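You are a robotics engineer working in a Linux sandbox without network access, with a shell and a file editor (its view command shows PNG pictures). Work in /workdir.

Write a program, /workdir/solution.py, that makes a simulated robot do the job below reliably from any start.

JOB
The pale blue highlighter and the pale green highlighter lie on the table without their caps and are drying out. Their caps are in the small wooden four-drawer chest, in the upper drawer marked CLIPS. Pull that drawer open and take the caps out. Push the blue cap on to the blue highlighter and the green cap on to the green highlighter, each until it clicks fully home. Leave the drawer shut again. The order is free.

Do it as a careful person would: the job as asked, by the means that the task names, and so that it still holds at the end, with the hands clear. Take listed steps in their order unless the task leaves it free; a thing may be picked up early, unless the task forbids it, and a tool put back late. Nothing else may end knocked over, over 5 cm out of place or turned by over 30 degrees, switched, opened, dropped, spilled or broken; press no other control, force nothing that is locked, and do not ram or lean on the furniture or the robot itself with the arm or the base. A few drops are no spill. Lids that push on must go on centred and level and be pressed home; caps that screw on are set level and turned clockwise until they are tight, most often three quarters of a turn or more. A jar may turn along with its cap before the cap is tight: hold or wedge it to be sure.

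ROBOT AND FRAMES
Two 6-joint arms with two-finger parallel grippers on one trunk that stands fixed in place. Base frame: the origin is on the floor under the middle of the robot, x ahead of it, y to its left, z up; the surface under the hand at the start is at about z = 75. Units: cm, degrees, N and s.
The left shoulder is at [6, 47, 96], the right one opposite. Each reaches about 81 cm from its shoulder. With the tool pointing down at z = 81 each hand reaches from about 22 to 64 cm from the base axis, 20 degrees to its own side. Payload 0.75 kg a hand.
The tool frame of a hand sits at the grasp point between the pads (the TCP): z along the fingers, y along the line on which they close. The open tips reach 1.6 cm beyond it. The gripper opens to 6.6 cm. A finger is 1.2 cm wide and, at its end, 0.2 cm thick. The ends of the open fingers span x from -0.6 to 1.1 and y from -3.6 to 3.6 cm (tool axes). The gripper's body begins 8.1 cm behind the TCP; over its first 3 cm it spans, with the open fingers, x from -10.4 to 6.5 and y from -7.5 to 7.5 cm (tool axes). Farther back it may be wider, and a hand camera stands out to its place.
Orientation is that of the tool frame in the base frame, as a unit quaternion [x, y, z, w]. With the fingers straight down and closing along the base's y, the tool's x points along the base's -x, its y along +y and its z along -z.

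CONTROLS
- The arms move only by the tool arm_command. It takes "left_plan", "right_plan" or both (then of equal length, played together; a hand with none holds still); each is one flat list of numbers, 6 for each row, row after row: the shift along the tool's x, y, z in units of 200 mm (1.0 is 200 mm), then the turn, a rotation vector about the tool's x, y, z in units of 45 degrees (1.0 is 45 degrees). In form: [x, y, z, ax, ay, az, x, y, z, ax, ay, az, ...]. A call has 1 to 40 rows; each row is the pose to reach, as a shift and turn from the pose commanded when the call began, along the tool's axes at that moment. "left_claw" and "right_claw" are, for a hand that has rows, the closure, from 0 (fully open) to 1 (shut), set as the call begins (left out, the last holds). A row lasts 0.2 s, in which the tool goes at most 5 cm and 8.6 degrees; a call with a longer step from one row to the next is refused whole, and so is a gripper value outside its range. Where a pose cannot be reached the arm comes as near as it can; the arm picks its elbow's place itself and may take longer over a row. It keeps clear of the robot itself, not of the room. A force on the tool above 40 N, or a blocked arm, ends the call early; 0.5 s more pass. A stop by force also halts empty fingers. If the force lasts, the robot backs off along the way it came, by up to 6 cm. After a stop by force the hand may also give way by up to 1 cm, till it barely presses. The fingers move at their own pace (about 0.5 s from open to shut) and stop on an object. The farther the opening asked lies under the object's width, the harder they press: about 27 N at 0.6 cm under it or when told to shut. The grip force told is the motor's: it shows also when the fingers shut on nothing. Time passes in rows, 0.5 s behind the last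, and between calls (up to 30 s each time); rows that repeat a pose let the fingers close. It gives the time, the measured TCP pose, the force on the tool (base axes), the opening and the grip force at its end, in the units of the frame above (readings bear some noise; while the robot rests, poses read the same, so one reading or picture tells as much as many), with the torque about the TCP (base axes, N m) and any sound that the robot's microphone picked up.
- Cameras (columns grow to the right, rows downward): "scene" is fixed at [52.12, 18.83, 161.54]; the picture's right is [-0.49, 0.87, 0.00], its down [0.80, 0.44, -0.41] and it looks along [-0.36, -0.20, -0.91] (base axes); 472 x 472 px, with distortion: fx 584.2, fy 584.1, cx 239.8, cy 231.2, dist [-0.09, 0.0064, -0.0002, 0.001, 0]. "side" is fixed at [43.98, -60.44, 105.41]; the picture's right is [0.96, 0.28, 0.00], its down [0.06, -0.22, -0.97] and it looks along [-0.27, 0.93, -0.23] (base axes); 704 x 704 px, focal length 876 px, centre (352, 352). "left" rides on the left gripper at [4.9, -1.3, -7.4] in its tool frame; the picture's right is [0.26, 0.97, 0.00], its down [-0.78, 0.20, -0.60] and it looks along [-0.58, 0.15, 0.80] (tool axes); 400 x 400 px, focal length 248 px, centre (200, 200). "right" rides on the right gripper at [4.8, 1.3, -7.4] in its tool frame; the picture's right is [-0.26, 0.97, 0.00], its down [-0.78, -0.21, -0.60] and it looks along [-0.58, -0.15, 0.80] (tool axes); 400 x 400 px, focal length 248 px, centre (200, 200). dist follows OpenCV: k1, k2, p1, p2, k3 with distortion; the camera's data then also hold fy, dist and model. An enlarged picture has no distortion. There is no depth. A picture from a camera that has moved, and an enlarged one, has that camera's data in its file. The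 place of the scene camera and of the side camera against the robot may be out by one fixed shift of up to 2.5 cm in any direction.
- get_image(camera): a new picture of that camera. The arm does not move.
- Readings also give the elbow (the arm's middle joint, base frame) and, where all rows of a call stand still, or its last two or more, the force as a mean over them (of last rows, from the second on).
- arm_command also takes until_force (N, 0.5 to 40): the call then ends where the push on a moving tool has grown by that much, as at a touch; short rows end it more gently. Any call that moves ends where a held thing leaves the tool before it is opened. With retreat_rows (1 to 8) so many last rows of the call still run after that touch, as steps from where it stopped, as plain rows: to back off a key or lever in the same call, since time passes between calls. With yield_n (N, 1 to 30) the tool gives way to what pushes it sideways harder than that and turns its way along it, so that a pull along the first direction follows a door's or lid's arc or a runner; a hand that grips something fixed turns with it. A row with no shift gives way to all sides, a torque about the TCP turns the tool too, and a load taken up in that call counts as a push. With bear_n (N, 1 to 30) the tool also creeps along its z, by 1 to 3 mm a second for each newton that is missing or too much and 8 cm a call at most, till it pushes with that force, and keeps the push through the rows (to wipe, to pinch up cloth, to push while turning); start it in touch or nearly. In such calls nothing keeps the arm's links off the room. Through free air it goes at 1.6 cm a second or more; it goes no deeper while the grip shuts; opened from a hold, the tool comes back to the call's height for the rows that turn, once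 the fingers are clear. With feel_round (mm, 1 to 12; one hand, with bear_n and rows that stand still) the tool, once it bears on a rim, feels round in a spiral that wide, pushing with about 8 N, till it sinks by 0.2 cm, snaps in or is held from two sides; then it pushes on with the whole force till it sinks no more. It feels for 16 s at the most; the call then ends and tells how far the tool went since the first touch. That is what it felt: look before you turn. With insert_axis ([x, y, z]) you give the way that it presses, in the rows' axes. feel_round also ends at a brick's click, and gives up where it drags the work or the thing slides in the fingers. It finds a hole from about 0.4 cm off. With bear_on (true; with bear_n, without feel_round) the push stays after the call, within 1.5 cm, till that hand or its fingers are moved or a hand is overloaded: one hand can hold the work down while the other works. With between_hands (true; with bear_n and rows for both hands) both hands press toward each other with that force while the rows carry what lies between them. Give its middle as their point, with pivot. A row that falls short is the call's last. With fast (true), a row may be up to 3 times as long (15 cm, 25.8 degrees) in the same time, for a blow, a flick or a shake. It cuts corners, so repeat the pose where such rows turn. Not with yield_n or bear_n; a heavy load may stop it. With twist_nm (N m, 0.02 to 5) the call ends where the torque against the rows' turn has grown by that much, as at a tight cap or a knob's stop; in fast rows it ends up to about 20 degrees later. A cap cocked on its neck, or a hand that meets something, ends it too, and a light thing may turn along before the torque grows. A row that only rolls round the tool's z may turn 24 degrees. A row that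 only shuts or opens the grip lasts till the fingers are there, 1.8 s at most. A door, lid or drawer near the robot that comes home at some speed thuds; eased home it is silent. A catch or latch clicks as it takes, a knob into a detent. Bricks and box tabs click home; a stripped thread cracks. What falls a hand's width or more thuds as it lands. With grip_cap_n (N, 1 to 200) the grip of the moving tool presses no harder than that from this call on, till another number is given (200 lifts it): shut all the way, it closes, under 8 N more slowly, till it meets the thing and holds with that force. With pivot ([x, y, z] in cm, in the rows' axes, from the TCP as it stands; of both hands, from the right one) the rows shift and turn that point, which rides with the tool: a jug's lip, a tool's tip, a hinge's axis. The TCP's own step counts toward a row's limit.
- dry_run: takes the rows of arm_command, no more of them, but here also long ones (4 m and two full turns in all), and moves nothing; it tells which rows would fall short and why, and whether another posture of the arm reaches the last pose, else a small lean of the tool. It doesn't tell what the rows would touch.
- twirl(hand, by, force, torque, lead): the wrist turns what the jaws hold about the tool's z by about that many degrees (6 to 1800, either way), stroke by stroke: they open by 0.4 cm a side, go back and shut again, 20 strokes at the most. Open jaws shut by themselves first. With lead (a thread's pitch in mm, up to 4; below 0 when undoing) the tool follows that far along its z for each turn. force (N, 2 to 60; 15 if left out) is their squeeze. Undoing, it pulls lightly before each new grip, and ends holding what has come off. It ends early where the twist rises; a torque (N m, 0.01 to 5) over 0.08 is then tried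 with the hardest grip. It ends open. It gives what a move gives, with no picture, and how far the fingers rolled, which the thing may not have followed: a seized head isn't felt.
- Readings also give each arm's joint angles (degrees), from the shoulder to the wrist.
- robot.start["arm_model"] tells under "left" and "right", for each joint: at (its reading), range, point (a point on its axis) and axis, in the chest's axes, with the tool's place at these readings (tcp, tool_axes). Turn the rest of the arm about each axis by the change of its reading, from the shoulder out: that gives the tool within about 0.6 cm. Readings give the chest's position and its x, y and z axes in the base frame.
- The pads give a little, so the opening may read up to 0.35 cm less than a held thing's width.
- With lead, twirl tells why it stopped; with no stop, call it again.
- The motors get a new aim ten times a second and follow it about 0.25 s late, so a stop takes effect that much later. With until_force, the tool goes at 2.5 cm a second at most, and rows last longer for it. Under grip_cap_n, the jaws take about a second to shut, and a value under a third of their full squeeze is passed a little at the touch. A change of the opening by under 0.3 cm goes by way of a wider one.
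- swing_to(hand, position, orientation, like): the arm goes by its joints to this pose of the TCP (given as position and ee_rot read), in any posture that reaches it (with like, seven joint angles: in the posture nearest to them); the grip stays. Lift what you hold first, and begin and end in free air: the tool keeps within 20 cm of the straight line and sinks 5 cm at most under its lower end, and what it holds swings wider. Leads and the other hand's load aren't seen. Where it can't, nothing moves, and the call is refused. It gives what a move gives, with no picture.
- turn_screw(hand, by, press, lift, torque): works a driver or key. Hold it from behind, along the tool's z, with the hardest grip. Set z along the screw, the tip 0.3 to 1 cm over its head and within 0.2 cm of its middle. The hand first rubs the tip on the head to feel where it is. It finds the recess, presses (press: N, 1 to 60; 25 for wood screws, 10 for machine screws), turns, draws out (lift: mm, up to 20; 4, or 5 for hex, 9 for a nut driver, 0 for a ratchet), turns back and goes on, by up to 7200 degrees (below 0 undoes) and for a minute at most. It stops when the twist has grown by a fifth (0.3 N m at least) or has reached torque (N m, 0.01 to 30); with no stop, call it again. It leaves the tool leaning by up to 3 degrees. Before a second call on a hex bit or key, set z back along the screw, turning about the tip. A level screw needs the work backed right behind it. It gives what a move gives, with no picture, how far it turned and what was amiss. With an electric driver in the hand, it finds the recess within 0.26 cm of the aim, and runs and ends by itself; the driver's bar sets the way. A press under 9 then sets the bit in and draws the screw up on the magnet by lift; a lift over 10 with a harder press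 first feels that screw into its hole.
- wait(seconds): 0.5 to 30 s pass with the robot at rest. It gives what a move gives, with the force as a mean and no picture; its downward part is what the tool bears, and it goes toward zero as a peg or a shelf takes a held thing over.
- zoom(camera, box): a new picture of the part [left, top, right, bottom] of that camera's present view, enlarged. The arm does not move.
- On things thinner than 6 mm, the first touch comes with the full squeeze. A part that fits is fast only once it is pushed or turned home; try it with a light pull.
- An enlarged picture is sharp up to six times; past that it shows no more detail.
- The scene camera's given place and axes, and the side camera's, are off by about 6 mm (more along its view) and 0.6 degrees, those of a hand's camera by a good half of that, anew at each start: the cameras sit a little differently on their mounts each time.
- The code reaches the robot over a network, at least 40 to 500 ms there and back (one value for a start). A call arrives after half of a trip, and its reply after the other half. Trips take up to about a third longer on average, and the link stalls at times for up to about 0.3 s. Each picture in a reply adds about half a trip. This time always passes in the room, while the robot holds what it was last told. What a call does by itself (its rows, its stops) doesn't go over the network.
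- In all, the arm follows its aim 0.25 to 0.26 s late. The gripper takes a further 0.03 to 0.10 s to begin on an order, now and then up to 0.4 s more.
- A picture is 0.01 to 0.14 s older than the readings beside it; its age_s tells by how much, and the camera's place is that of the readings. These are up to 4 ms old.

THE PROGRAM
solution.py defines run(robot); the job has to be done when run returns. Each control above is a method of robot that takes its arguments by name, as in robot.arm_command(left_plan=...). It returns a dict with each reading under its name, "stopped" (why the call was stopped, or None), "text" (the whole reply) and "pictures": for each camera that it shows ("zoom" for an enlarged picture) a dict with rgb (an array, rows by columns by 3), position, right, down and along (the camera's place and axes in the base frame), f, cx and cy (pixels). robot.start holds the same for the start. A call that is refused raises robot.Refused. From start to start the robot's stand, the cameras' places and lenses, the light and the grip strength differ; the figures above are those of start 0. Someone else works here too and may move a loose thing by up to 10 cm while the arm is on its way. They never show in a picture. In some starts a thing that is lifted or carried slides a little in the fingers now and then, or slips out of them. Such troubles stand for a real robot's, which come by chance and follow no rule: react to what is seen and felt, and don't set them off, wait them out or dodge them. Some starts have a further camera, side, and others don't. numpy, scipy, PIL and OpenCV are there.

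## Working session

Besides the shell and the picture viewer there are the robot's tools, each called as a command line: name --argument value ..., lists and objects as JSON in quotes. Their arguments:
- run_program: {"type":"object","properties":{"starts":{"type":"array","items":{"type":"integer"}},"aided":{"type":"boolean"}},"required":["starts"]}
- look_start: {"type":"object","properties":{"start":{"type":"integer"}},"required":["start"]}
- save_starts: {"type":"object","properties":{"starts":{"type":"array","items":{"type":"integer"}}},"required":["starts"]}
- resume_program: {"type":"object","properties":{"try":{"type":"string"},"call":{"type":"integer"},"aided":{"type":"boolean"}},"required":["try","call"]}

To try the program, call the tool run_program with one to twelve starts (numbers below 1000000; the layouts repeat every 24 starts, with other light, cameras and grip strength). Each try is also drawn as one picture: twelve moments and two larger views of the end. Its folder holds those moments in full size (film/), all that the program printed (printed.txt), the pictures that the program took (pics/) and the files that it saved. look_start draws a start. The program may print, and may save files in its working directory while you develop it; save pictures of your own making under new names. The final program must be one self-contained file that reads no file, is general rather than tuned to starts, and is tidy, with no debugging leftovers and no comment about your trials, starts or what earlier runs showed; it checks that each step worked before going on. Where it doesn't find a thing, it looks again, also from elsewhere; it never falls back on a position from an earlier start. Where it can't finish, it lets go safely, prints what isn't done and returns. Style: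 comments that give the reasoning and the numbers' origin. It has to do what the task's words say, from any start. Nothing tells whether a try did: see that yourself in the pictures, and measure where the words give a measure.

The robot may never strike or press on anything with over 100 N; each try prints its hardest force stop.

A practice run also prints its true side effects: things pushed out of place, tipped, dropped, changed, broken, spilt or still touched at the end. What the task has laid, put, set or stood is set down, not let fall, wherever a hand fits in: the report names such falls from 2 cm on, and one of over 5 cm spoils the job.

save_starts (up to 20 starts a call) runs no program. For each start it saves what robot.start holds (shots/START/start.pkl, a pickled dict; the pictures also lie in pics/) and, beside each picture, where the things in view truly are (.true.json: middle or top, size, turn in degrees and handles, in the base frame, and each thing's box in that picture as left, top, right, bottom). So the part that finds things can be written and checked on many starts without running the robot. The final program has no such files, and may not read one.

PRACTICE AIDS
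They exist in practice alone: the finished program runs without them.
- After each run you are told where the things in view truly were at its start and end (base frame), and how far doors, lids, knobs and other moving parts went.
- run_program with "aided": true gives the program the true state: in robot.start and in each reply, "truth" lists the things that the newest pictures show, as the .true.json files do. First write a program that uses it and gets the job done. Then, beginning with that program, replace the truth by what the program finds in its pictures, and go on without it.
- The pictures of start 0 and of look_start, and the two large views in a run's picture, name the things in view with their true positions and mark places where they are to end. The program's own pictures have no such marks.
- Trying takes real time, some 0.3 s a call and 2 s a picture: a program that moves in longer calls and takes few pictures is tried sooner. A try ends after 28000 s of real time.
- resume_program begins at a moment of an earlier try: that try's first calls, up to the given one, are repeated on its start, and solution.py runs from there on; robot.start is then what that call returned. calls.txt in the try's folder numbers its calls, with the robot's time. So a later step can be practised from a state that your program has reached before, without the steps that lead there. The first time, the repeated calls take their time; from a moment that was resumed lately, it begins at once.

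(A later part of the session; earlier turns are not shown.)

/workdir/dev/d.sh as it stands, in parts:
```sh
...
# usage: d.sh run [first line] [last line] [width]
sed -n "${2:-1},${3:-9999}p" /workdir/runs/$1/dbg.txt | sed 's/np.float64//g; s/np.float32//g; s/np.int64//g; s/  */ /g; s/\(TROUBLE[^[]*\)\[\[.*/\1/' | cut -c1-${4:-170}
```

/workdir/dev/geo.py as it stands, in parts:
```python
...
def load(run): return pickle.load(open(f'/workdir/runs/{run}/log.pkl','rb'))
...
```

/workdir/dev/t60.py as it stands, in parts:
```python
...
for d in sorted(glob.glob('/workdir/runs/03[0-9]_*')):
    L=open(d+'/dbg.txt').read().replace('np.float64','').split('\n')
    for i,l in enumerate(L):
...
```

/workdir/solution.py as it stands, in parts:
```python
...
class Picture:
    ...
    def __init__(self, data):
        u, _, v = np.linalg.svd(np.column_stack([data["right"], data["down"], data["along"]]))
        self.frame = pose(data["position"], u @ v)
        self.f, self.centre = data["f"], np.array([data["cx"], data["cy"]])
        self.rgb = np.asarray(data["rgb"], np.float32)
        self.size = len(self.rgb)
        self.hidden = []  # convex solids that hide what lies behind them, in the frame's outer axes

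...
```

run_program --starts '[210,214,215,220,221,222,223,224]' --aided true

```text
start 210: the program ran to its end; ended at 852 s after 481 calls; force stops 0; side effects: none; picture: runs/039_start210/film.png
truly, at the start (base frame, cm): clips drawer middle [44.7, 5.7, 85.0], slid to 0.03 (shut 0.0, open 11.0); highlighter middle [33.0, -14.3, 75.6], turned -90.0 degrees; highlighter middle [43.0, -14.3, 75.6], turned -90.0 degrees; dial middle [46.0, 17.2, 94.8], turned to 0.0 degrees (shut 0.0, open 355.0); timer middle [46.0, 17.2, 91.7], turned -90.0 degrees; trinket dish middle [46.0, 6.8, 91.2], turned -90.0 degrees; tapes drawer middle [44.7, 17.9, 85.0], slid to 0.04 (shut 0.0, open 11.0); desk chest middle [46.0, 11.7, 82.5], turned -90.0 degrees; erasers drawer middle [44.8, 17.8, 77.8], slid to 0.0 (shut 0.0, open 11.0); badges drawer middle [44.8, 5.6, 77.8], slid to 0.0 (shut 0.0, open 11.0); zebra bookmark middle [58.3, -17.1, 76.5], turned -90.0 degrees; wrapped craft mat middle [58.1, -28.9, 75.1], turned -91.0 degrees; glitter pen middle [61.8, -24.2, 75.6], turned 180.0 degrees; bear sticky note pack middle [57.6, -38.0, 75.2], turned -90.0 degrees; bird bookmark middle [60.2, -11.5, 76.5], turned -90.0 degrees; wrapped notebook middle [62.4, -15.1, 75.8], turned -90.0 degrees
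truly, at the end (base frame, cm): clips drawer middle [44.9, 5.4, 85.0], slid to 0.0 (shut 0.0, open 11.0); highlighter middle [29.8, -22.2, 75.6], turned 0.0 degrees; highlighter middle [43.0, -15.5, 75.6], turned -1.0 degrees; trinket dish middle [46.1, 6.5, 91.2], turned -89.0 degrees; timer middle [45.9, 17.0, 91.7], turned -89.0 degrees; dial middle [45.9, 17.0, 94.8], turned to 0.0 degrees (shut 0.0, open 355.0); desk chest middle [46.0, 11.5, 82.5], turned -89.0 degrees; badges drawer middle [44.9, 5.4, 77.8], slid to 0.02 (shut 0.0, open 11.0); tapes drawer middle [44.7, 17.6, 85.0], slid to 0.03 (shut 0.0, open 11.0); erasers drawer middle [44.7, 17.6, 77.8], slid to 0.0 (shut 0.0, open 11.0); highlighter cap middle [43.1, -10.1, 75.6], turned 0.0 degrees; zebra bookmark middle [58.3, -17.1, 76.5], turned -90.0 degrees; bird bookmark middle [60.2, -11.5, 76.5], turned -90.0 degrees; wrapped notebook middle [62.4, -15.1, 75.8], turned -90.0 degrees; highlighter cap middle [29.9, -16.8, 75.6], turned -4.0 degrees; glitter pen middle [61.8, -24.2, 75.6], turned 180.0 degrees
truly, parts that move: clips drawer slides from 0 (shut) to 110 (open) mm: 0.3 at the start, 0 to 110 on the way, 0 at the end; dial turns from 0 (shut) to 355 (open) degrees: 0 at the start, 0 to 0 on the way, 0 at the end; tapes drawer slides from 0 (shut) to 110 (open) mm: 0.4 at the start, 0.3 to 0.4 on the way, 0.3 at the end; erasers drawer slides from 0 (shut) to 110 (open) mm: 0 at the start, 0 to 0 on the way, 0 at the end; badges drawer slides from 0 (shut) to 110 (open) mm: 0 at the start, 0 to 0.2 on the way, 0.2 at the end
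Setback: it is no longer where it was seen.
Setback: it slipped out of the left hand.
Setback: it slipped out of the right hand.
Both caps are on and the drawer is shut.

start 214: the program ran to its end; ended at 527 s after 300 calls; force stops 0; side effects: none; picture: runs/039_start214/film.png
truly, at the start (base frame, cm): clips drawer middle [49.7, 10.7, 85.0], slid to 0.03 (shut 0.0, open 11.0); highlighter middle [38.0, -9.3, 75.6], turned -90.0 degrees; highlighter middle [48.0, -9.3, 75.6], turned -90.0 degrees; dial middle [51.0, 22.2, 94.8], turned to 0.0 degrees (shut 0.0, open 355.0); timer middle [51.0, 22.2, 91.7], turned -90.0 degrees; trinket dish middle [51.0, 11.8, 91.2], turned -90.0 degrees; tapes drawer middle [49.7, 22.9, 85.0], slid to 0.04 (shut 0.0, open 11.0); desk chest middle [51.0, 16.7, 82.5], turned -90.0 degrees; erasers drawer middle [49.8, 22.8, 77.8], slid to 0.0 (shut 0.0, open 11.0); badges drawer middle [49.8, 10.6, 77.8], slid to 0.0 (shut 0.0, open 11.0); zebra bookmark middle [63.3, -12.1, 76.5], turned -90.0 degrees; bird bookmark middle [65.2, -6.5, 76.5], turned -90.0 degrees; wrapped craft mat middle [63.1, -23.9, 75.1], turned -91.0 degrees
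truly, at the end (base frame, cm): clips drawer middle [49.8, 10.6, 85.0], slid to 0.0 (shut 0.0, open 11.0); highlighter middle [38.0, -10.9, 75.6], turned -3.0 degrees; highlighter middle [48.1, -10.7, 75.6], turned -2.0 degrees; trinket dish middle [51.0, 11.7, 91.2], turned -90.0 degrees; timer middle [50.9, 22.2, 91.7], turned -90.0 degrees; dial middle [50.9, 22.2, 94.8], turned to 0.0 degrees (shut 0.0, open 355.0); desk chest middle [50.9, 16.7, 82.5], turned -90.0 degrees; tapes drawer middle [49.7, 22.8, 85.0], slid to 0.04 (shut 0.0, open 11.0); badges drawer middle [49.8, 10.6, 77.8], slid to 0.0 (shut 0.0, open 11.0); erasers drawer middle [49.7, 22.8, 77.8], slid to 0.01 (shut 0.0, open 11.0); highlighter cap middle [38.2, -5.5, 75.6], turned -2.0 degrees; highlighter cap middle [48.2, -5.3, 75.6], turned 0.0 degrees; zebra bookmark middle [63.3, -12.1, 76.5], turned -90.0 degrees; bird bookmark middle [65.2, -6.5, 76.5], turned -90.0 degrees; wrapped craft mat middle [63.1, -23.9, 75.1], turned -91.0 degrees; wrapped notebook middle [67.4, -10.1, 75.8], turned -90.0 degrees
truly, parts that move: clips drawer slides from 0 (shut) to 110 (open) mm: 0.3 at the start, 0 to 108.8 on the way, 0 at the end; dial turns from 0 (shut) to 355 (open) degrees: 0 at the start, 0 to 0 on the way, 0 at the end; tapes drawer slides from 0 (shut) to 110 (open) mm: 0.4 at the start, 0.4 to 0.4 on the way, 0.4 at the end; erasers drawer slides from 0 (shut) to 110 (open) mm: 0 at the start, 0 to 0.1 on the way, 0.1 at the end; badges drawer slides from 0 (shut) to 110 (open) mm: 0 at the start, 0 to 0 on the way, 0 at the end
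Setback: it slipped out of the left hand.
Both caps are on and the drawer is shut.

start 215: the program ran to its end; ended at 522 s after 307 calls; force stops 0; side effects: none; picture: runs/039_start215/film.png
truly, at the start (base frame, cm): clips drawer middle [44.8, 5.6, 85.0], slid to 0.03 (shut 0.0, open 11.0); highlighter middle [33.0, -14.4, 75.6], turned -90.0 degrees; highlighter middle [43.0, -14.4, 75.6], turned -90.0 degrees; dial middle [46.0, 17.2, 94.8], turned to 0.0 degrees (shut 0.0, open 355.0); trinket dish middle [46.0, 6.7, 91.2], turned -90.0 degrees; timer middle [46.0, 17.2, 91.7], turned -90.0 degrees; tapes drawer middle [44.7, 17.8, 85.0], slid to 0.04 (shut 0.0, open 11.0); zebra bookmark middle [58.3, -17.2, 76.5], turned -90.0 degrees; desk chest middle [46.0, 11.7, 82.5], turned -90.0 degrees; wrapped craft mat middle [58.1, -28.9, 75.1], turned -91.0 degrees; bird bookmark middle [60.2, -11.6, 76.5], turned -90.0 degrees; glitter pen middle [61.8, -24.2, 75.6], turned 180.0 degrees; wrapped notebook middle [62.4, -15.1, 75.8], turned -90.0 degrees; badges drawer middle [44.8, 5.6, 77.8], slid to 0.0 (shut 0.0, open 11.0); pencil middle [64.2, -23.2, 75.4], turned -180.0 degrees; erasers drawer middle [44.8, 17.8, 77.8], slid to 0.0 (shut 0.0, open 11.0)
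truly, at the end (base frame, cm): clips drawer middle [44.7, 5.6, 85.0], slid to 0.0 (shut 0.0, open 11.0); highlighter middle [31.3, -22.8, 75.6], turned -2.0 degrees; highlighter middle [43.4, -15.9, 75.6], turned -1.0 degrees; trinket dish middle [45.9, 6.7, 91.2], turned -90.0 degrees; timer middle [45.8, 17.1, 91.7], turned -90.0 degrees; dial middle [45.8, 17.1, 94.8], turned to 0.0 degrees (shut 0.0, open 355.0); desk chest middle [45.9, 11.7, 82.5], turned -90.0 degrees; tapes drawer middle [44.6, 17.8, 85.0], slid to 0.04 (shut 0.0, open 11.0); badges drawer middle [44.7, 5.6, 77.8], slid to 0.01 (shut 0.0, open 11.0); erasers drawer middle [44.7, 17.8, 77.8], slid to 0.0 (shut 0.0, open 11.0); zebra bookmark middle [58.3, -17.2, 76.5], turned -90.0 degrees; highlighter cap middle [43.5, -10.6, 75.6], turned -1.0 degrees; bird bookmark middle [60.2, -11.6, 76.5], turned -90.0 degrees; wrapped notebook middle [62.4, -15.1, 75.8], turned -90.0 degrees; glitter pen middle [61.8, -24.2, 75.6], turned 180.0 degrees; wrapped craft mat middle [58.1, -28.9, 75.1], turned -91.0 degrees
truly, parts that move: clips drawer slides from 0 (shut) to 110 (open) mm: 0.3 at the start, -0 to 108.7 on the way, 0 at the end; dial turns from 0 (shut) to 355 (open) degrees: 0 at the start, 0 to 0 on the way, 0 at the end; tapes drawer slides from 0 (shut) to 110 (open) mm: 0.4 at the start, 0.2 to 0.4 on the way, 0.4 at the end; badges drawer slides from 0 (shut) to 110 (open) mm: 0 at the start, 0 to 0.1 on the way, 0.1 at the end; erasers drawer slides from 0 (shut) to 110 (open) mm: 0 at the start, 0 to 0 on the way, 0 at the end
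Setback: it is no longer where it was seen.
Setback: it slipped out of the left hand.
Both caps are on and the drawer is shut.

start 220: the program ran to its end; ended at 1311 s after 675 calls; force stops 1, the hardest at 40 N; side effects: none; picture: runs/039_start220/film.png
truly, at the start (base frame, cm): clips drawer middle [44.8, 10.6, 85.0], slid to 0.03 (shut 0.0, open 11.0); highlighter middle [33.0, -9.4, 75.6], turned -90.0 degrees; highlighter middle [43.0, -9.4, 75.6], turned -90.0 degrees; dial middle [46.0, 22.2, 94.8], turned to 0.0 degrees (shut 0.0, open 355.0); timer middle [46.0, 22.2, 91.7], turned -90.0 degrees; trinket dish middle [46.0, 11.7, 91.2], turned -90.0 degrees; tapes drawer middle [44.8, 22.8, 85.0], slid to 0.04 (shut 0.0, open 11.0); desk chest middle [46.0, 16.7, 82.5], turned -90.0 degrees; erasers drawer middle [44.8, 22.8, 77.8], slid to 0.0 (shut 0.0, open 11.0); badges drawer middle [44.8, 10.6, 77.8], slid to 0.0 (shut 0.0, open 11.0); zebra bookmark middle [58.3, -12.2, 76.5], turned -90.0 degrees; wrapped craft mat middle [58.1, -23.9, 75.1], turned -91.0 degrees; bird bookmark middle [60.2, -6.6, 76.5], turned -90.0 degrees; glitter pen middle [61.8, -19.2, 75.6], turned 180.0 degrees; wrapped notebook middle [62.4, -10.1, 75.8], turned -90.0 degrees; tape dispenser middle [66.0, 16.5, 78.6], turned -4.0 degrees
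truly, at the end (base frame, cm): clips drawer middle [44.8, 10.3, 85.0], slid to 0.0 (shut 0.0, open 11.0); highlighter middle [33.3, -10.5, 75.6], turned 0.0 degrees; highlighter middle [42.8, -10.8, 75.6], turned -1.0 degrees; trinket dish middle [45.9, 11.4, 91.2], turned -89.0 degrees; dial middle [45.8, 21.9, 94.8], turned to 0.0 degrees (shut 0.0, open 355.0); timer middle [45.8, 21.9, 91.7], turned -89.0 degrees; tapes drawer middle [44.6, 22.5, 85.0], slid to 0.05 (shut 0.0, open 11.0); desk chest middle [45.9, 16.5, 82.5], turned -89.0 degrees; zebra bookmark middle [58.3, -12.2, 76.5], turned -90.0 degrees; badges drawer middle [44.8, 10.3, 77.8], slid to 0.0 (shut 0.0, open 11.0); highlighter cap middle [42.9, -5.4, 75.6], turned 180.0 degrees; bird bookmark middle [60.2, -6.6, 76.5], turned -90.0 degrees; erasers drawer middle [44.6, 22.5, 77.8], slid to 0.0 (shut 0.0, open 11.0); wrapped craft mat middle [58.1, -23.9, 75.1], turned -91.0 degrees; glitter pen middle [61.8, -19.2, 75.6], turned 180.0 degrees; wrapped notebook middle [62.4, -10.1, 75.8], turned -90.0 degrees
truly, parts that move: clips drawer slides from 0 (shut) to 110 (open) mm: 0.3 at the start, -0 to 110 on the way, 0 at the end; dial turns from 0 (shut) to 355 (open) degrees: 0 at the start, 0 to 0 on the way, 0 at the end; tapes drawer slides from 0 (shut) to 110 (open) mm: 0.4 at the start, 0.4 to 0.5 on the way, 0.5 at the end; erasers drawer slides from 0 (shut) to 110 (open) mm: 0 at the start, 0 to 0.2 on the way, 0 at the end; badges drawer slides from 0 (shut) to 110 (open) mm: 0 at the start, 0 to 0.1 on the way, 0 at the end; letter scale tare button slides from 0 (shut) to 2 (open) mm: -0 at the start, -0 to -0 on the way, -0 at the end
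Setback: it slipped out of the left hand.
Setback: the green cap was not found.
Setback: the green cap was not found.
Setback: it is no longer where it was seen.
Both caps are on and the drawer is shut.

start 221: the program ran to its end; ended at 711 s after 421 calls; force stops 0; side effects: highlighter blue/cap tipped; picture: runs/039_start221/film.png
truly, at the start (base frame, cm): clips drawer middle [44.8, 15.6, 85.0], slid to 0.03 (shut 0.0, open 11.0); highlighter middle [33.0, -4.4, 75.6], turned -90.0 degrees; highlighter middle [43.0, -4.4, 75.6], turned -90.0 degrees; dial middle [46.0, 27.2, 94.8], turned to 0.0 degrees (shut 0.0, open 355.0); trinket dish middle [46.0, 16.7, 91.2], turned -90.0 degrees; timer middle [46.0, 27.2, 91.7], turned -90.0 degrees; tapes drawer middle [44.8, 27.8, 85.0], slid to 0.04 (shut 0.0, open 11.0); desk chest middle [46.0, 21.7, 82.5], turned -90.0 degrees; badges drawer middle [44.8, 15.6, 77.8], slid to 0.0 (shut 0.0, open 11.0); erasers drawer middle [44.8, 27.8, 77.8], slid to 0.0 (shut 0.0, open 11.0); zebra bookmark middle [58.3, -7.2, 76.5], turned -90.0 degrees; bird bookmark middle [60.2, -1.6, 76.5], turned -90.0 degrees; wrapped craft mat middle [58.1, -18.9, 75.1], turned -91.0 degrees; wrapped notebook middle [62.4, -5.1, 75.8], turned -90.0 degrees; glitter pen middle [61.8, -14.2, 75.6], turned 180.0 degrees; pencil middle [64.2, -13.2, 75.4], turned -180.0 degrees
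truly, at the end (base frame, cm): clips drawer middle [42.5, 18.1, 85.0], slid to 0.0 (shut 0.0, open 11.0); highlighter middle [37.5, -0.3, 75.6], turned -91.0 degrees; highlighter middle [42.9, -5.6, 75.6], turned -180.0 degrees; trinket dish middle [43.9, 19.0, 91.2], turned -105.0 degrees; timer middle [46.5, 29.1, 91.7], turned -105.0 degrees; dial middle [46.5, 29.1, 94.8], turned to 0.0 degrees (shut 0.0, open 355.0); desk chest middle [45.2, 23.7, 82.5], turned -105.0 degrees; badges drawer middle [42.5, 18.1, 77.8], slid to 0.01 (shut 0.0, open 11.0); tapes drawer middle [45.6, 29.9, 85.0], slid to 0.03 (shut 0.0, open 11.0); highlighter cap middle [27.9, 5.9, 75.7], turned 81.0 degrees; erasers drawer middle [45.6, 29.9, 77.8], slid to 0.01 (shut 0.0, open 11.0); highlighter cap middle [43.0, -0.2, 75.6], turned 173.0 degrees; zebra bookmark middle [58.3, -7.2, 76.5], turned -90.0 degrees; bird bookmark middle [60.2, -1.6, 76.5], turned -90.0 degrees; wrapped notebook middle [62.4, -5.1, 75.8], turned -90.0 degrees; glitter pen middle [61.8, -14.2, 75.6], turned 180.0 degrees
truly, parts that move: clips drawer slides from 0 (shut) to 110 (open) mm: 0.3 at the start, -0 to 110 on the way, 0 at the end; dial turns from 0 (shut) to 355 (open) degrees: 0 at the start, 0 to 0 on the way, 0 at the end; tapes drawer slides from 0 (shut) to 110 (open) mm: 0.4 at the start, 0.3 to 0.4 on the way, 0.3 at the end; badges drawer slides from 0 (shut) to 110 (open) mm: 0 at the start, 0 to 0.1 on the way, 0.1 at the end; erasers drawer slides from 0 (shut) to 110 (open) mm: 0 at the start, 0 to 0.1 on the way, 0.1 at the end
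Setback: it is no longer where it was seen.
Setback: it slipped out of the left hand.
Setback: the blue cap was not found.
Setback: there is no free way for the right arm.
Setback: there is no free way for the right arm.
Setback: there is no free way for the right arm.
Setback: there is no free way for the right arm.
Setback: there is no free way for the right arm.
Setback: there is no free way for the right arm.
Setback: there is no free way for the right arm.
Setback: there is no free way for the right arm.
Setback: the chest is not where it was.
Not done: the blue highlighter is not capped.

start 222: the program ran to its end; ended at 1839 s after 926 calls; force stops 1, the hardest at 40 N; side effects: highlighter green/cap tipped; picture: runs/039_start222/film.png
truly, at the start (base frame, cm): clips drawer middle [39.7, 10.7, 85.0], slid to 0.03 (shut 0.0, open 11.0); highlighter middle [28.0, -9.3, 75.6], turned -90.0 degrees; highlighter middle [38.0, -9.3, 75.6], turned -90.0 degrees; dial middle [41.0, 22.2, 94.8], turned to 0.0 degrees (shut 0.0, open 355.0); timer middle [41.0, 22.2, 91.7], turned -90.0 degrees; trinket dish middle [41.0, 11.8, 91.2], turned -90.0 degrees; tapes drawer middle [39.7, 22.9, 85.0], slid to 0.04 (shut 0.0, open 11.0); desk chest middle [41.0, 16.7, 82.5], turned -90.0 degrees; erasers drawer middle [39.8, 22.8, 77.8], slid to 0.0 (shut 0.0, open 11.0); badges drawer middle [39.8, 10.6, 77.8], slid to 0.0 (shut 0.0, open 11.0); tape dispenser middle [61.0, 16.5, 78.6], turned -4.0 degrees; rubber stamp middle [50.0, 49.0, 78.9], turned -90.0 degrees; zebra bookmark middle [53.3, -12.1, 76.5], turned -90.0 degrees; bird bookmark middle [55.2, -6.5, 76.5], turned -90.0 degrees; ink pad middle [70.0, 26.6, 75.8], turned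 -90.0 degrees; wrapped craft mat middle [53.1, -23.9, 75.1], turned -91.0 degrees
truly, at the end (base frame, cm): clips drawer middle [36.9, 10.2, 85.0], slid to 0.0 (shut 0.0, open 11.0); highlighter middle [20.7, -8.5, 75.6], turned -65.0 degrees; highlighter middle [37.8, -9.2, 75.6], turned -91.0 degrees; highlighter cap middle [29.8, -7.4, 75.7], turned 175.0 degrees; trinket dish middle [39.4, 10.9, 91.2], turned -93.0 degrees; timer middle [39.4, 21.6, 91.7], turned -95.0 degrees; dial middle [39.4, 21.6, 94.8], turned to 0.0 degrees (shut 0.0, open 355.0); desk chest middle [38.7, 16.2, 82.5], turned -96.0 degrees; tapes drawer middle [38.1, 22.4, 85.0], slid to 0.05 (shut 0.0, open 11.0); badges drawer middle [36.9, 10.2, 77.8], slid to 0.05 (shut 0.0, open 11.0); erasers drawer middle [38.1, 22.4, 77.8], slid to 0.02 (shut 0.0, open 11.0); zebra bookmark middle [53.3, -12.1, 76.5], turned -90.0 degrees; bird bookmark middle [55.2, -6.5, 76.5], turned -90.0 degrees; wrapped notebook middle [57.4, -10.1, 75.8], turned -90.0 degrees; wrapped craft mat middle [53.1, -23.9, 75.1], turned -91.0 degrees; glitter pen middle [56.8, -19.2, 75.6], turned 180.0 degrees
truly, parts that move: clips drawer slides from 0 (shut) to 110 (open) mm: 0.3 at the start, -0 to 110 on the way, 0 at the end; dial turns from 0 (shut) to 355 (open) degrees: 0 at the start, 0 to 0 on the way, 0 at the end; tapes drawer slides from 0 (shut) to 110 (open) mm: 0.4 at the start, 0 to 0.5 on the way, 0.5 at the end; erasers drawer slides from 0 (shut) to 110 (open) mm: 0 at the start, 0 to 0.2 on the way, 0.2 at the end; badges drawer slides from 0 (shut) to 110 (open) mm: 0 at the start, 0 to 0.7 on the way, 0.5 at the end
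Setback: it is no longer where it was seen.
Setback: something is in the fingers' way.
Setback: something is in the fingers' way.
Setback: something is in the fingers' way.
Setback: something is in the fingers' way.
Setback: something is in the fingers' way.
Setback: something is in the fingers' way.
Setback: something is in the fingers' way.
Setback: something is in the fingers' way.
Setback: something is in the fingers' way.
Setback: something is in the fingers' way.
Setback: it slipped out of the left hand.
Setback: there is no room for the fingers.
Setback: it slipped out of the left hand.
Setback: it is no longer where it was seen.
Setback: it is no longer where it was seen.
Setback: it is no longer where it was seen.
Setback: the left arm was stopped on its way.
Setback: it is no longer where it was seen.
Setback: it is no longer where it was seen.
Setback: it is no longer where it was seen.
Setback: it is no longer where it was seen.
Not done: the blue highlighter is not capped; the green highlighter is not capped.

start 223: the program ran to its end; ended at 499 s after 298 calls; force stops 0; side effects: none; picture: runs/039_start223/film.png
truly, at the start (base frame, cm): clips drawer middle [49.8, 10.6, 85.0], slid to 0.03 (shut 0.0, open 11.0); highlighter middle [38.0, -9.4, 75.6], turned -90.0 degrees; highlighter middle [48.0, -9.4, 75.6], turned -90.0 degrees; dial middle [51.0, 22.2, 94.8], turned to 0.0 degrees (shut 0.0, open 355.0); timer middle [51.0, 22.2, 91.7], turned -90.0 degrees; trinket dish middle [51.0, 11.7, 91.2], turned -90.0 degrees; tapes drawer middle [49.8, 22.8, 85.0], slid to 0.04 (shut 0.0, open 11.0); desk chest middle [51.0, 16.7, 82.5], turned -90.0 degrees; erasers drawer middle [49.8, 22.8, 77.8], slid to 0.0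 (shut 0.0, open 11.0); badges drawer middle [49.8, 10.6, 77.8], slid to 0.0 (shut 0.0, open 11.0); tape dispenser middle [71.0, 16.5, 78.6], turned -4.0 degrees; zebra bookmark middle [63.3, -12.2, 76.5], turned -90.0 degrees; bird bookmark middle [65.2, -6.6, 76.5], turned -90.0 degrees; wrapped craft mat middle [63.1, -23.9, 75.1], turned -91.0 degrees; wrapped notebook middle [67.4, -10.1, 75.8], turned -90.0 degrees; glitter pen middle [66.8, -19.2, 75.6], turned 180.0 degrees
truly, at the end (base frame, cm): clips drawer middle [49.8, 10.6, 85.0], slid to 0.0 (shut 0.0, open 11.0); highlighter middle [37.8, -10.9, 75.6], turned 179.0 degrees; highlighter middle [48.1, -11.0, 75.6], turned -1.0 degrees; trinket dish middle [51.0, 11.7, 91.2], turned -90.0 degrees; timer middle [50.9, 22.2, 91.7], turned -90.0 degrees; dial middle [50.9, 22.2, 94.8], turned to 0.0 degrees (shut 0.0, open 355.0); desk chest middle [51.0, 16.7, 82.5], turned -90.0 degrees; tapes drawer middle [49.7, 22.8, 85.0], slid to 0.03 (shut 0.0, open 11.0); badges drawer middle [49.8, 10.6, 77.8], slid to 0.01 (shut 0.0, open 11.0); erasers drawer middle [49.8, 22.8, 77.8], slid to 0.0 (shut 0.0, open 11.0); highlighter cap middle [37.9, -5.5, 75.6], turned 178.0 degrees; highlighter cap middle [48.2, -5.6, 75.6], turned -1.0 degrees; zebra bookmark middle [63.3, -12.2, 76.5], turned -90.0 degrees; bird bookmark middle [65.2, -6.6, 76.5], turned -90.0 degrees; wrapped craft mat middle [63.1, -23.9, 75.1], turned -91.0 degrees; glitter pen middle [66.8, -19.2, 75.6], turned 180.0 degrees
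truly, parts that move: clips drawer slides from 0 (shut) to 110 (open) mm: 0.3 at the start, -0 to 109.3 on the way, 0 at the end; dial turns from 0 (shut) to 355 (open) degrees: 0 at the start, 0 to 0 on the way, 0 at the end; tapes drawer slides from 0 (shut) to 110 (open) mm: 0.4 at the start, 0.3 to 0.4 on the way, 0.3 at the end; erasers drawer slides from 0 (shut) to 110 (open) mm: 0 at the start, 0 to 0.1 on the way, 0 at the end; badges drawer slides from 0 (shut) to 110 (open) mm: 0 at the start, 0 to 0.1 on the way, 0.1 at the end
Setback: it slipped out of the right hand.
Both caps are on and the drawer is shut.

start 224: the program ran to its end; ended at 899 s after 539 calls; force stops 1, the hardest at 40 N; side effects: none; picture: runs/039_start224/film.png
truly, at the start (base frame, cm): clips drawer middle [44.8, 5.6, 85.0], slid to 0.03 (shut 0.0, open 11.0); highlighter middle [33.0, -14.4, 75.6], turned -90.0 degrees; highlighter middle [43.0, -14.4, 75.6], turned -90.0 degrees; dial middle [46.0, 17.2, 94.8], turned to 0.0 degrees (shut 0.0, open 355.0); timer middle [46.0, 17.2, 91.7], turned -90.0 degrees; trinket dish middle [46.0, 6.7, 91.2], turned -90.0 degrees; tapes drawer middle [44.7, 17.8, 85.0], slid to 0.04 (shut 0.0, open 11.0); desk chest middle [46.0, 11.7, 82.5], turned -90.0 degrees; erasers drawer middle [44.8, 17.8, 77.8], slid to 0.0 (shut 0.0, open 11.0); badges drawer middle [44.8, 5.6, 77.8], slid to 0.0 (shut 0.0, open 11.0); zebra bookmark middle [58.3, -17.2, 76.5], turned -90.0 degrees; bird bookmark middle [60.2, -11.6, 76.5], turned -90.0 degrees; tape dispenser middle [66.0, 11.5, 78.6], turned -4.0 degrees; wrapped craft mat middle [58.1, -28.9, 75.1], turned -91.0 degrees; wrapped notebook middle [62.4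, -15.1, 75.8], turned -90.0 degrees; glitter pen middle [61.8, -24.2, 75.6], turned 180.0 degrees
truly, at the end (base frame, cm): clips drawer middle [44.8, 5.5, 85.0], slid to 0.0 (shut 0.0, open 11.0); highlighter middle [32.5, -15.5, 75.6], turned -2.0 degrees; highlighter middle [43.0, -15.8, 75.6], turned 0.0 degrees; trinket dish middle [46.0, 6.6, 91.2], turned -89.0 degrees; timer middle [45.9, 17.1, 91.7], turned -89.0 degrees; dial middle [45.9, 17.1, 94.8], turned to 0.0 degrees (shut 0.0, open 355.0); desk chest middle [45.9, 11.6, 82.5], turned -89.0 degrees; tapes drawer middle [44.7, 17.7, 85.0], slid to 0.04 (shut 0.0, open 11.0); badges drawer middle [44.8, 5.5, 77.8], slid to 0.0 (shut 0.0, open 11.0); erasers drawer middle [44.7, 17.7, 77.8], slid to 0.0 (shut 0.0, open 11.0); highlighter cap middle [32.4, -10.1, 75.6], turned -175.0 degrees; zebra bookmark middle [58.3, -17.2, 76.5], turned -90.0 degrees; highlighter cap middle [43.0, -10.4, 75.6], turned 1.0 degrees; bird bookmark middle [60.2, -11.6, 76.5], turned -90.0 degrees; wrapped notebook middle [62.4, -15.1, 75.8], turned -90.0 degrees; glitter pen middle [61.8, -24.2, 75.6], turned 180.0 degrees
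truly, parts that move: clips drawer slides from 0 (shut) to 110 (open) mm: 0.3 at the start, -0 to 109.1 on the way, 0 at the end; dial turns from 0 (shut) to 355 (open) degrees: 0 at the start, 0 to 0 on the way, 0 at the end; tapes drawer slides from 0 (shut) to 110 (open) mm: 0.4 at the start, 0.4 to 0.5 on the way, 0.4 at the end; erasers drawer slides from 0 (shut) to 110 (open) mm: 0 at the start, 0 to 0.2 on the way, 0 at the end; badges drawer slides from 0 (shut) to 110 (open) mm: 0 at the start, 0 to 0 on the way, 0 at the end
Setback: it slipped out of the left hand.
Setback: something is in the fingers' way.
Both caps are on and the drawer is shut.
```

```bash
cd /workdir && cp dev/final_036.py solution.py; for d in runs/039_*; do echo "$(basename $d) $(cat $d/case.txt)"; done; grep -n "" runs/039_start222/dbg.txt | sed -n '12,75p' | sed 's/np.float64//g; s/np.float32//g; s/np.int64//g; s/  */ /g' | grep -v "\] chest" | cut -c1-220
```

```text
039_start210 _drop_on_lift(1,6)
039_start214 _drop_on_lift(1,5)
039_start215 _inject("meet","left")
039_start220 _drop_on_lift(2,5)
039_start221 _inject("greet","left")
039_start222 _drop_on_lift(1,4)
039_start223 _inject("greet","right")
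039_start224 _inject("greet","left")
12:[39 t=53] slid [-10.9 0.02 -0.05 0.62 -0.35 0.4 ] 1.42
14:[43 t=58] travel right 3.0 [(12.8)]
15:[46 t=64] table right 4 False [28.68 -9.27 75.93] [-0. 1. -0.] 1.0 45 0.04
16:[46 t=64] table right 4 False [38.53 -9.27 76.08] [-0.01 1. -0. ] 0.98 46 -0.2
17:[46 t=64] grip right [-0. 0.87 0.5 ] [-0. 0.5 -0.87] 3.4
18:[46 t=64] travel right 3.0 [(4.3)]
19:[49 t=71] realign [((31.7), array([-0.54, 0.03, 0.1 ]), 0)] 7
20:[50 t=71] track [28.16 -9.23 75.8 ] 1.0 138 0.06
21:[53 t=79] track [ 28.74 -10.08 74.68] 0.11 126 -0.07
22:[54 t=81] TROUBLE it is no longer where it was seen [[20.7, -8.5, 75.6, -65.0, 90], [38.0, -9.3, 75.6, -90.0, 90], [30.1, 10.5, 85.0, -90.0, 0], [30.1, 6.5, 85.0, -90.0, 0]]
23:[56 t=83] travel right 3.0 [(6.7)]
24:[59 t=87] table right 4 False [38.52 -9.23 76.23] [-0.01 1. -0.01] 1.0 49 -0.2
25:[59 t=87] travel right 3.0 [(4.4)]
26:[62 t=92] table right 4 False [21.35 -8.18 75.81] [ 0.01 1. -0.01] 1.0 42 0.03
27:[62 t=92] rearrange 25 True
28:[62 t=92] station right [ -8.51 -24.01 0.95] [ 0.01 1. -0.01]
29:[62 t=92] grip right [ 0.01 1. -0. ] [-0.17 0. -0.98] 3.4
30:[62 t=92] travel right 0.2 [(0.5)]
31:[65 t=102] realign [((24.1), array([-0.42, -0.07, -0.31]), 0)] 7
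32:[66 t=102] track [21.01 -8.1 75.59] 0.86 182 -0.01
33:[69 t=110] track [20.86 -8.17 75.56] 0.95 183 0.01
34:[69 t=110] miss [-0.05 -0.09 -4.83] 5 [-0.05 -0.09 0.17]
35:[71 t=114] TROUBLE something is in the fingers' way [[20.7, -8.5, 75.6, -65.0, 90], [38.0, -9.3, 75.6, -90.0, 90], [30.1, 10.5, 85.0, -90.0, 0], [30.1, 6.5, 85.0, -90.0, 0]]
36:[72 t=115] travel right 3.0 [(3.5)]
37:[75 t=119] table right 4 False [38.54 -9.25 76.23] [-0. 1. -0.01] 1.0 48 -0.2
38:[75 t=119] travel right 3.0 [(4.5)]
39:[78 t=126] table right 4 False [21.42 -8.19 75.86] [ 0.01 1. -0.01] 1.0 42 0.03
40:[78 t=126] rearrange 36 True
41:[78 t=126] station right [ -8.51 -24.01 0.94] [ 0.01 1. -0.01]
42:[78 t=126] grip right [ 0.01 1. -0. ] [-0.17 0. -0.98] 3.4
43:[78 t=126] travel right 0.2 [(0.5)]
44:[81 t=139] realign [((23.9), array([-0.56, -0.1 , -0.47]), 0)] 8
45:[82 t=139] track [20.97 -8.09 75.54] 0.89 182 -0.0
46:[85 t=147] track [20.84 -8.16 75.53] 0.98 184 0.01
47:[85 t=147] miss [ 0.01 0.05 -4.82] 5 [0.01 0.05 0.18]
48:[88 t=150] track [20.79 -8.2 75.54] 0.95 197 0.01
49:[88 t=150] miss [-0.03 0. -2.85] 2.5 [-0.03 0. -0.35]
50:[90 t=154] TROUBLE something is in the fingers' way [[20.7, -8.5, 75.6, -65.0, 90], [38.0, -9.3, 75.6, -90.0, 90], [30.1, 10.5, 85.0, -90.0, 0], [30.1, 6.5, 85.0, -90.0, 0]]
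51:[91 t=155] travel right 3.0 [(4.4)]
52:[94 t=159] table right 4 False [38.52 -9.23 76.21] [-0. 1. -0.01] 1.0 48 -0.2
53:[94 t=159] travel right 3.0 [(4.5)]
54:[97 t=165] table right 4 False [21.39 -8.14 75.83] [ 0.01 1. -0.01] 1.0 42 0.03
55:[97 t=165] rearrange 36 True
56:[97 t=165] station right [ -8.51 -24.01 0.94] [ 0.01 1. -0.01]
57:[97 t=165] grip right [0.01 1. 0. ] [-0.17 0. -0.98] 3.4
58:[97 t=165] travel right 0.2 [(0.5)]
59:[100 t=179] realign [((23.8), array([-0.51, -0.09, -0.44]), 0)] 8
60:[101 t=179] track [20.96 -8.07 75.52] 0.87 181 0.01
61:[104 t=187] track [20.85 -8.14 75.56] 0.93 181 0.01
62:[104 t=187] miss [-0.04 -0.33 -4.9 ] 5 [-0.04 -0.33 0.1 ]
63:[107 t=190] track [20.79 -8.16 75.56] 0.97 197 0.01
64:[107 t=190] miss [ 0.12 -0.11 -3.19] 2.5 [ 0.12 -0.11 -0.69]
65:[109 t=194] TROUBLE something is in the fingers' way [[20.7, -8.5, 75.6, -65.0, 90], [38.0, -9.3, 75.6, -90.0, 90], [30.1, 10.5, 85.0, -90.0, 0], [30.1, 6.5, 85.0, -90.0, 0]]
66:[110 t=195] travel right 3.0 [(4.6)]
67:[113 t=199] table right 4 False [38.52 -9.2 76.2 ] [-0. 1. -0.01] 1.0 48 -0.19
68:[113 t=199] travel right 3.0 [(4.5)]
69:[116 t=206] table right 4 False [21.4 -8.2 75.86] [ 0.01 1. -0.01] 1.0 42 0.02
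70:[116 t=206] rearrange 34 True
71:[116 t=206] station right [ -8.51 -24.01 0.94] [ 0.01 1. -0.01]
72:[116 t=206] grip right [ 0.01 1. -0. ] [-0.17 0. -0.98] 3.4
73:[116 t=206] travel right 0.2 [(0.5)]
74:[119 t=219] realign [((21.7), array([-0.52, -0.21, -0.67]), 0)] 6
75:[120 t=219] track [21.02 -8.12 75.58] 0.84 182 -0.01
```

```bash
cd /workdir && python3 - <<'E'
import pickle,numpy as np
st,log=pickle.load(open('runs/039_start222/log.pkl','rb'))
for n in (63,67,70,71,86,89,90,105,108,109):
    k,a,r=log[n-1]
    print(n,k,r.get('stopped'),r.get('right_position'),r.get('right_contact_force'),r.get('right_elbow'),r.get('right_joint angles'),len(a.get('right_plan',[]))//6, np.round(a.get('right_plan',[0]*6)[-6:],3))
print(log[69][2]['text'][:900])
print(log[88][2]['text'][:500])
E
grep -n "" runs/039_start222/dbg.txt | sed -n '75,150p' | sed 's/np.float64//g; s/  */ /g' | grep "grip\|TROUBLE" | cut -c1-110; ls runs/039_start222/film runs/039_start222/pics | head -30
```

```text
63 arm_command None [21.65, -9.04, 85.79] [1.3, 0.9, 3.6] [13.78, -31.61, 121.19] [63.1, 23.1, 0.0, 98.7, 10.3, 63.7, 148.6] 9 [-0.621 -0.412  0.52   0.257 -0.62   0.075]
67 arm_command None [21.21, -8.47, 81.72] [0.6, 1.0, 5.8] [14.39, -29.8, 119.9] [64.1, 27.5, 0.0, 100.5, 11.0, 56.8, 147.6] 5 [ 0.035  0.017  0.2   -0.008  0.026 -0.012]
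70 arm_command None [21.08, -8.51, 80.47] [1.7, 3.1, 5.8] [14.59, -29.31, 119.4] [64.2, 28.9, 0.0, 101.1, 11.3, 54.8, 147.3] 4 [-0.007  0.013  0.121 -0.003  0.     0.008]
71 arm_command None [21.17, -8.45, 89.5] [-0.4, 1.4, -9.2] [12.91, -32.69, 122.19] [64.2, 20.0, 0.0, 95.8, 9.8, 69.0, 149.9] 6 [ 0.027 -0.079 -0.538 -0.025  0.041 -0.018]
86 arm_command None [21.12, -8.59, 79.7] [0.5, -1.3, 4.2] [14.8, -28.9, 118.99] [64.1, 30.0, 0.0, 101.0, 11.2, 54.3, 147.5] 4 [-0.002  0.016  0.119 -0.002  0.004 -0.004]
89 arm_command None [21.1, -8.61, 79.65] [0.0, -0.6, 4.6] [14.8, -28.9, 118.99] [64.1, 30.0, 0.0, 101.0, 11.3, 54.3, 147.5] 4 [-0.004  0.021  0.136 -0.003  0.004 -0.001]
90 arm_command None [21.21, -8.1, 90.9] [1.4, -0.4, -9.2] [12.91, -32.82, 122.21] [64.2, 19.8, 0.0, 93.1, 9.8, 72.4, 151.2] 6 [ 0.043 -0.093 -0.639 -0.018  0.034 -0.001]
105 arm_command None [20.97, -8.43, 80.07] [1.1, 2.5, 5.3] [14.58, -29.12, 119.19] [64.3, 29.4, 0.0, 101.2, 11.4, 54.2, 147.3] 4 [-0.016  0.015  0.12   0.001 -0.002 -0.003]
108 arm_command None [20.96, -8.5, 80.02] [0.1, 1.9, 4.5] [14.58, -29.12, 119.19] [64.3, 29.4, 0.0, 101.3, 11.4, 54.2, 147.3] 5 [-0.009  0.027  0.147 -0.003 -0.003  0.005]
109 arm_command None [20.92, -8.15, 91.38] [0.1, 0.2, -8.5] [12.6, -33.22, 122.51] [64.4, 18.9, 0.0, 93.6, 10.2, 72.4, 150.8] 6 [ 0.036 -0.104 -0.651 -0.012  0.037 -0.011]
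time: 112.0
left_position: [16.89, 10.46, 92.35]
left_ee_rot: [-0.02, 0.969, -0.001, 0.248]
left_contact_force: [0.9, 1.4, 1.7]
left_ft_torque: [0.06, -0.05, 0.03]
left_opening: 4.52
left_grasp_force: 0.1
left_joint angles: [88.0, 9.1, 0.0, 110.5, -32.3, 63.9, 105.8]
left_elbow: [6.39, 36.41, 124.69]
right_position: [21.08, -8.51, 80.47]
right_ee_rot: [0.704, 0.705, -0.061, -0.063]
right_contact_force: [1.7, 3.1, 5.8]
right_ft_torque: [-0.3, 0.07, 0.08]
right_opening: 3.39
right_grasp_force: 0.1
right_joint angles: [64.2, 28.9, 0.0, 101.1, 11.3, 54.8, 147.3]
right_elbow: [14.59, -29.31, 119.4]
right hand out of reach, approached as far as the arm can: row 2 (row 2: the arm would meet the robot's body; short by 0.4 cm and 0.0 degrees)
right joints allow a turn about the tool's z of: [0.0, 0.0]
chest position: [0.01, 0.01, 95.99]
chest axes: [[1.0, 0.0, 0.0], [0.0, 1.0, 0.0], [0.0, 0.0, 1.
time: 151.7
left_position: [16.86, 10.47, 92.26]
left_ee_rot: [-0.021, 0.969, 0.0, 0.248]
left_contact_force: [-0.5, 1.0, -0.5]
left_ft_torque: [0.0, -0.02, 0.01]
left_opening: 4.52
left_grasp_force: 0.1
left_joint angles: [88.0, 9.3, 0.0, 110.5, -32.3, 63.8, 105.9]
left_elbow: [6.4, 36.29, 124.71]
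right_position: [21.1, -8.61, 79.65]
right_ee_rot: [0.707, 0.702, -0.066, -0.061]
right_contact_force: [0.0, -0.6, 4.6]
right_ft_torque: [-0.26, 0.06, 0.13]
right_opening: 3.39
right_grasp_force: 0.0

78:[125 t=231] TROUBLE something is in the fingers' way [[20.7, -8.5, 75.6, -65.0, 90], [38.0, -9.3, 75.6, -90
86:[132 t=242] grip right [ 0.01 1. -0. ] [-0.17 0. -0.98] 3.4
94:[144 t=270] TROUBLE something is in the fingers' way [[20.7, -8.5, 75.6, -65.0, 90], [38.0, -9.3, 75.6, -90
101:[151 t=282] grip right [ 0.01 1. -0. ] [-0.17 0. -0.98] 3.4
109:[163 t=310] TROUBLE something is in the fingers' way [[20.7, -8.5, 75.6, -65.0, 90], [38.0, -9.3, 75.6, -9
117:[170 t=321] grip right [ 0.01 1. -0. ] [-0.17 0. -0.98] 3.4
125:[182 t=348] TROUBLE something is in the fingers' way [[20.7, -8.5, 75.6, -65.0, 90], [38.0, -9.3, 75.6, -9
133:[189 t=359] grip right [ 0.01 1. -0. ] [-0.17 0. -0.98] 3.4
139:[198 t=383] TROUBLE something is in the fingers' way [[20.7, -8.5, 75.6, -65.0, 90], [38.0, -9.3, 75.6, -9
146:[205 t=394] grip right [-0.01 -1. -0. ] [-0.17 0. -0.98] 3.4000000000000004
runs/039_start222/film:
00_0s.png
01_52s.png
02_109s.png
03_164s.png
04_282s.png
05_437s.png
06_669s.png
07_876s.png
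08_1081s.png
09_1264s.png
10_1565s.png
11_1839s.png

runs/039_start222/pics:
000_left.json
000_left.png
000_right.json
000_right.png
000_scene.json
000_scene.png
000_side.json
000_side.png
005_right.json
005_right.png
008_right.json
008_right.png
013_left.json
013_left.png
017_left.json
```

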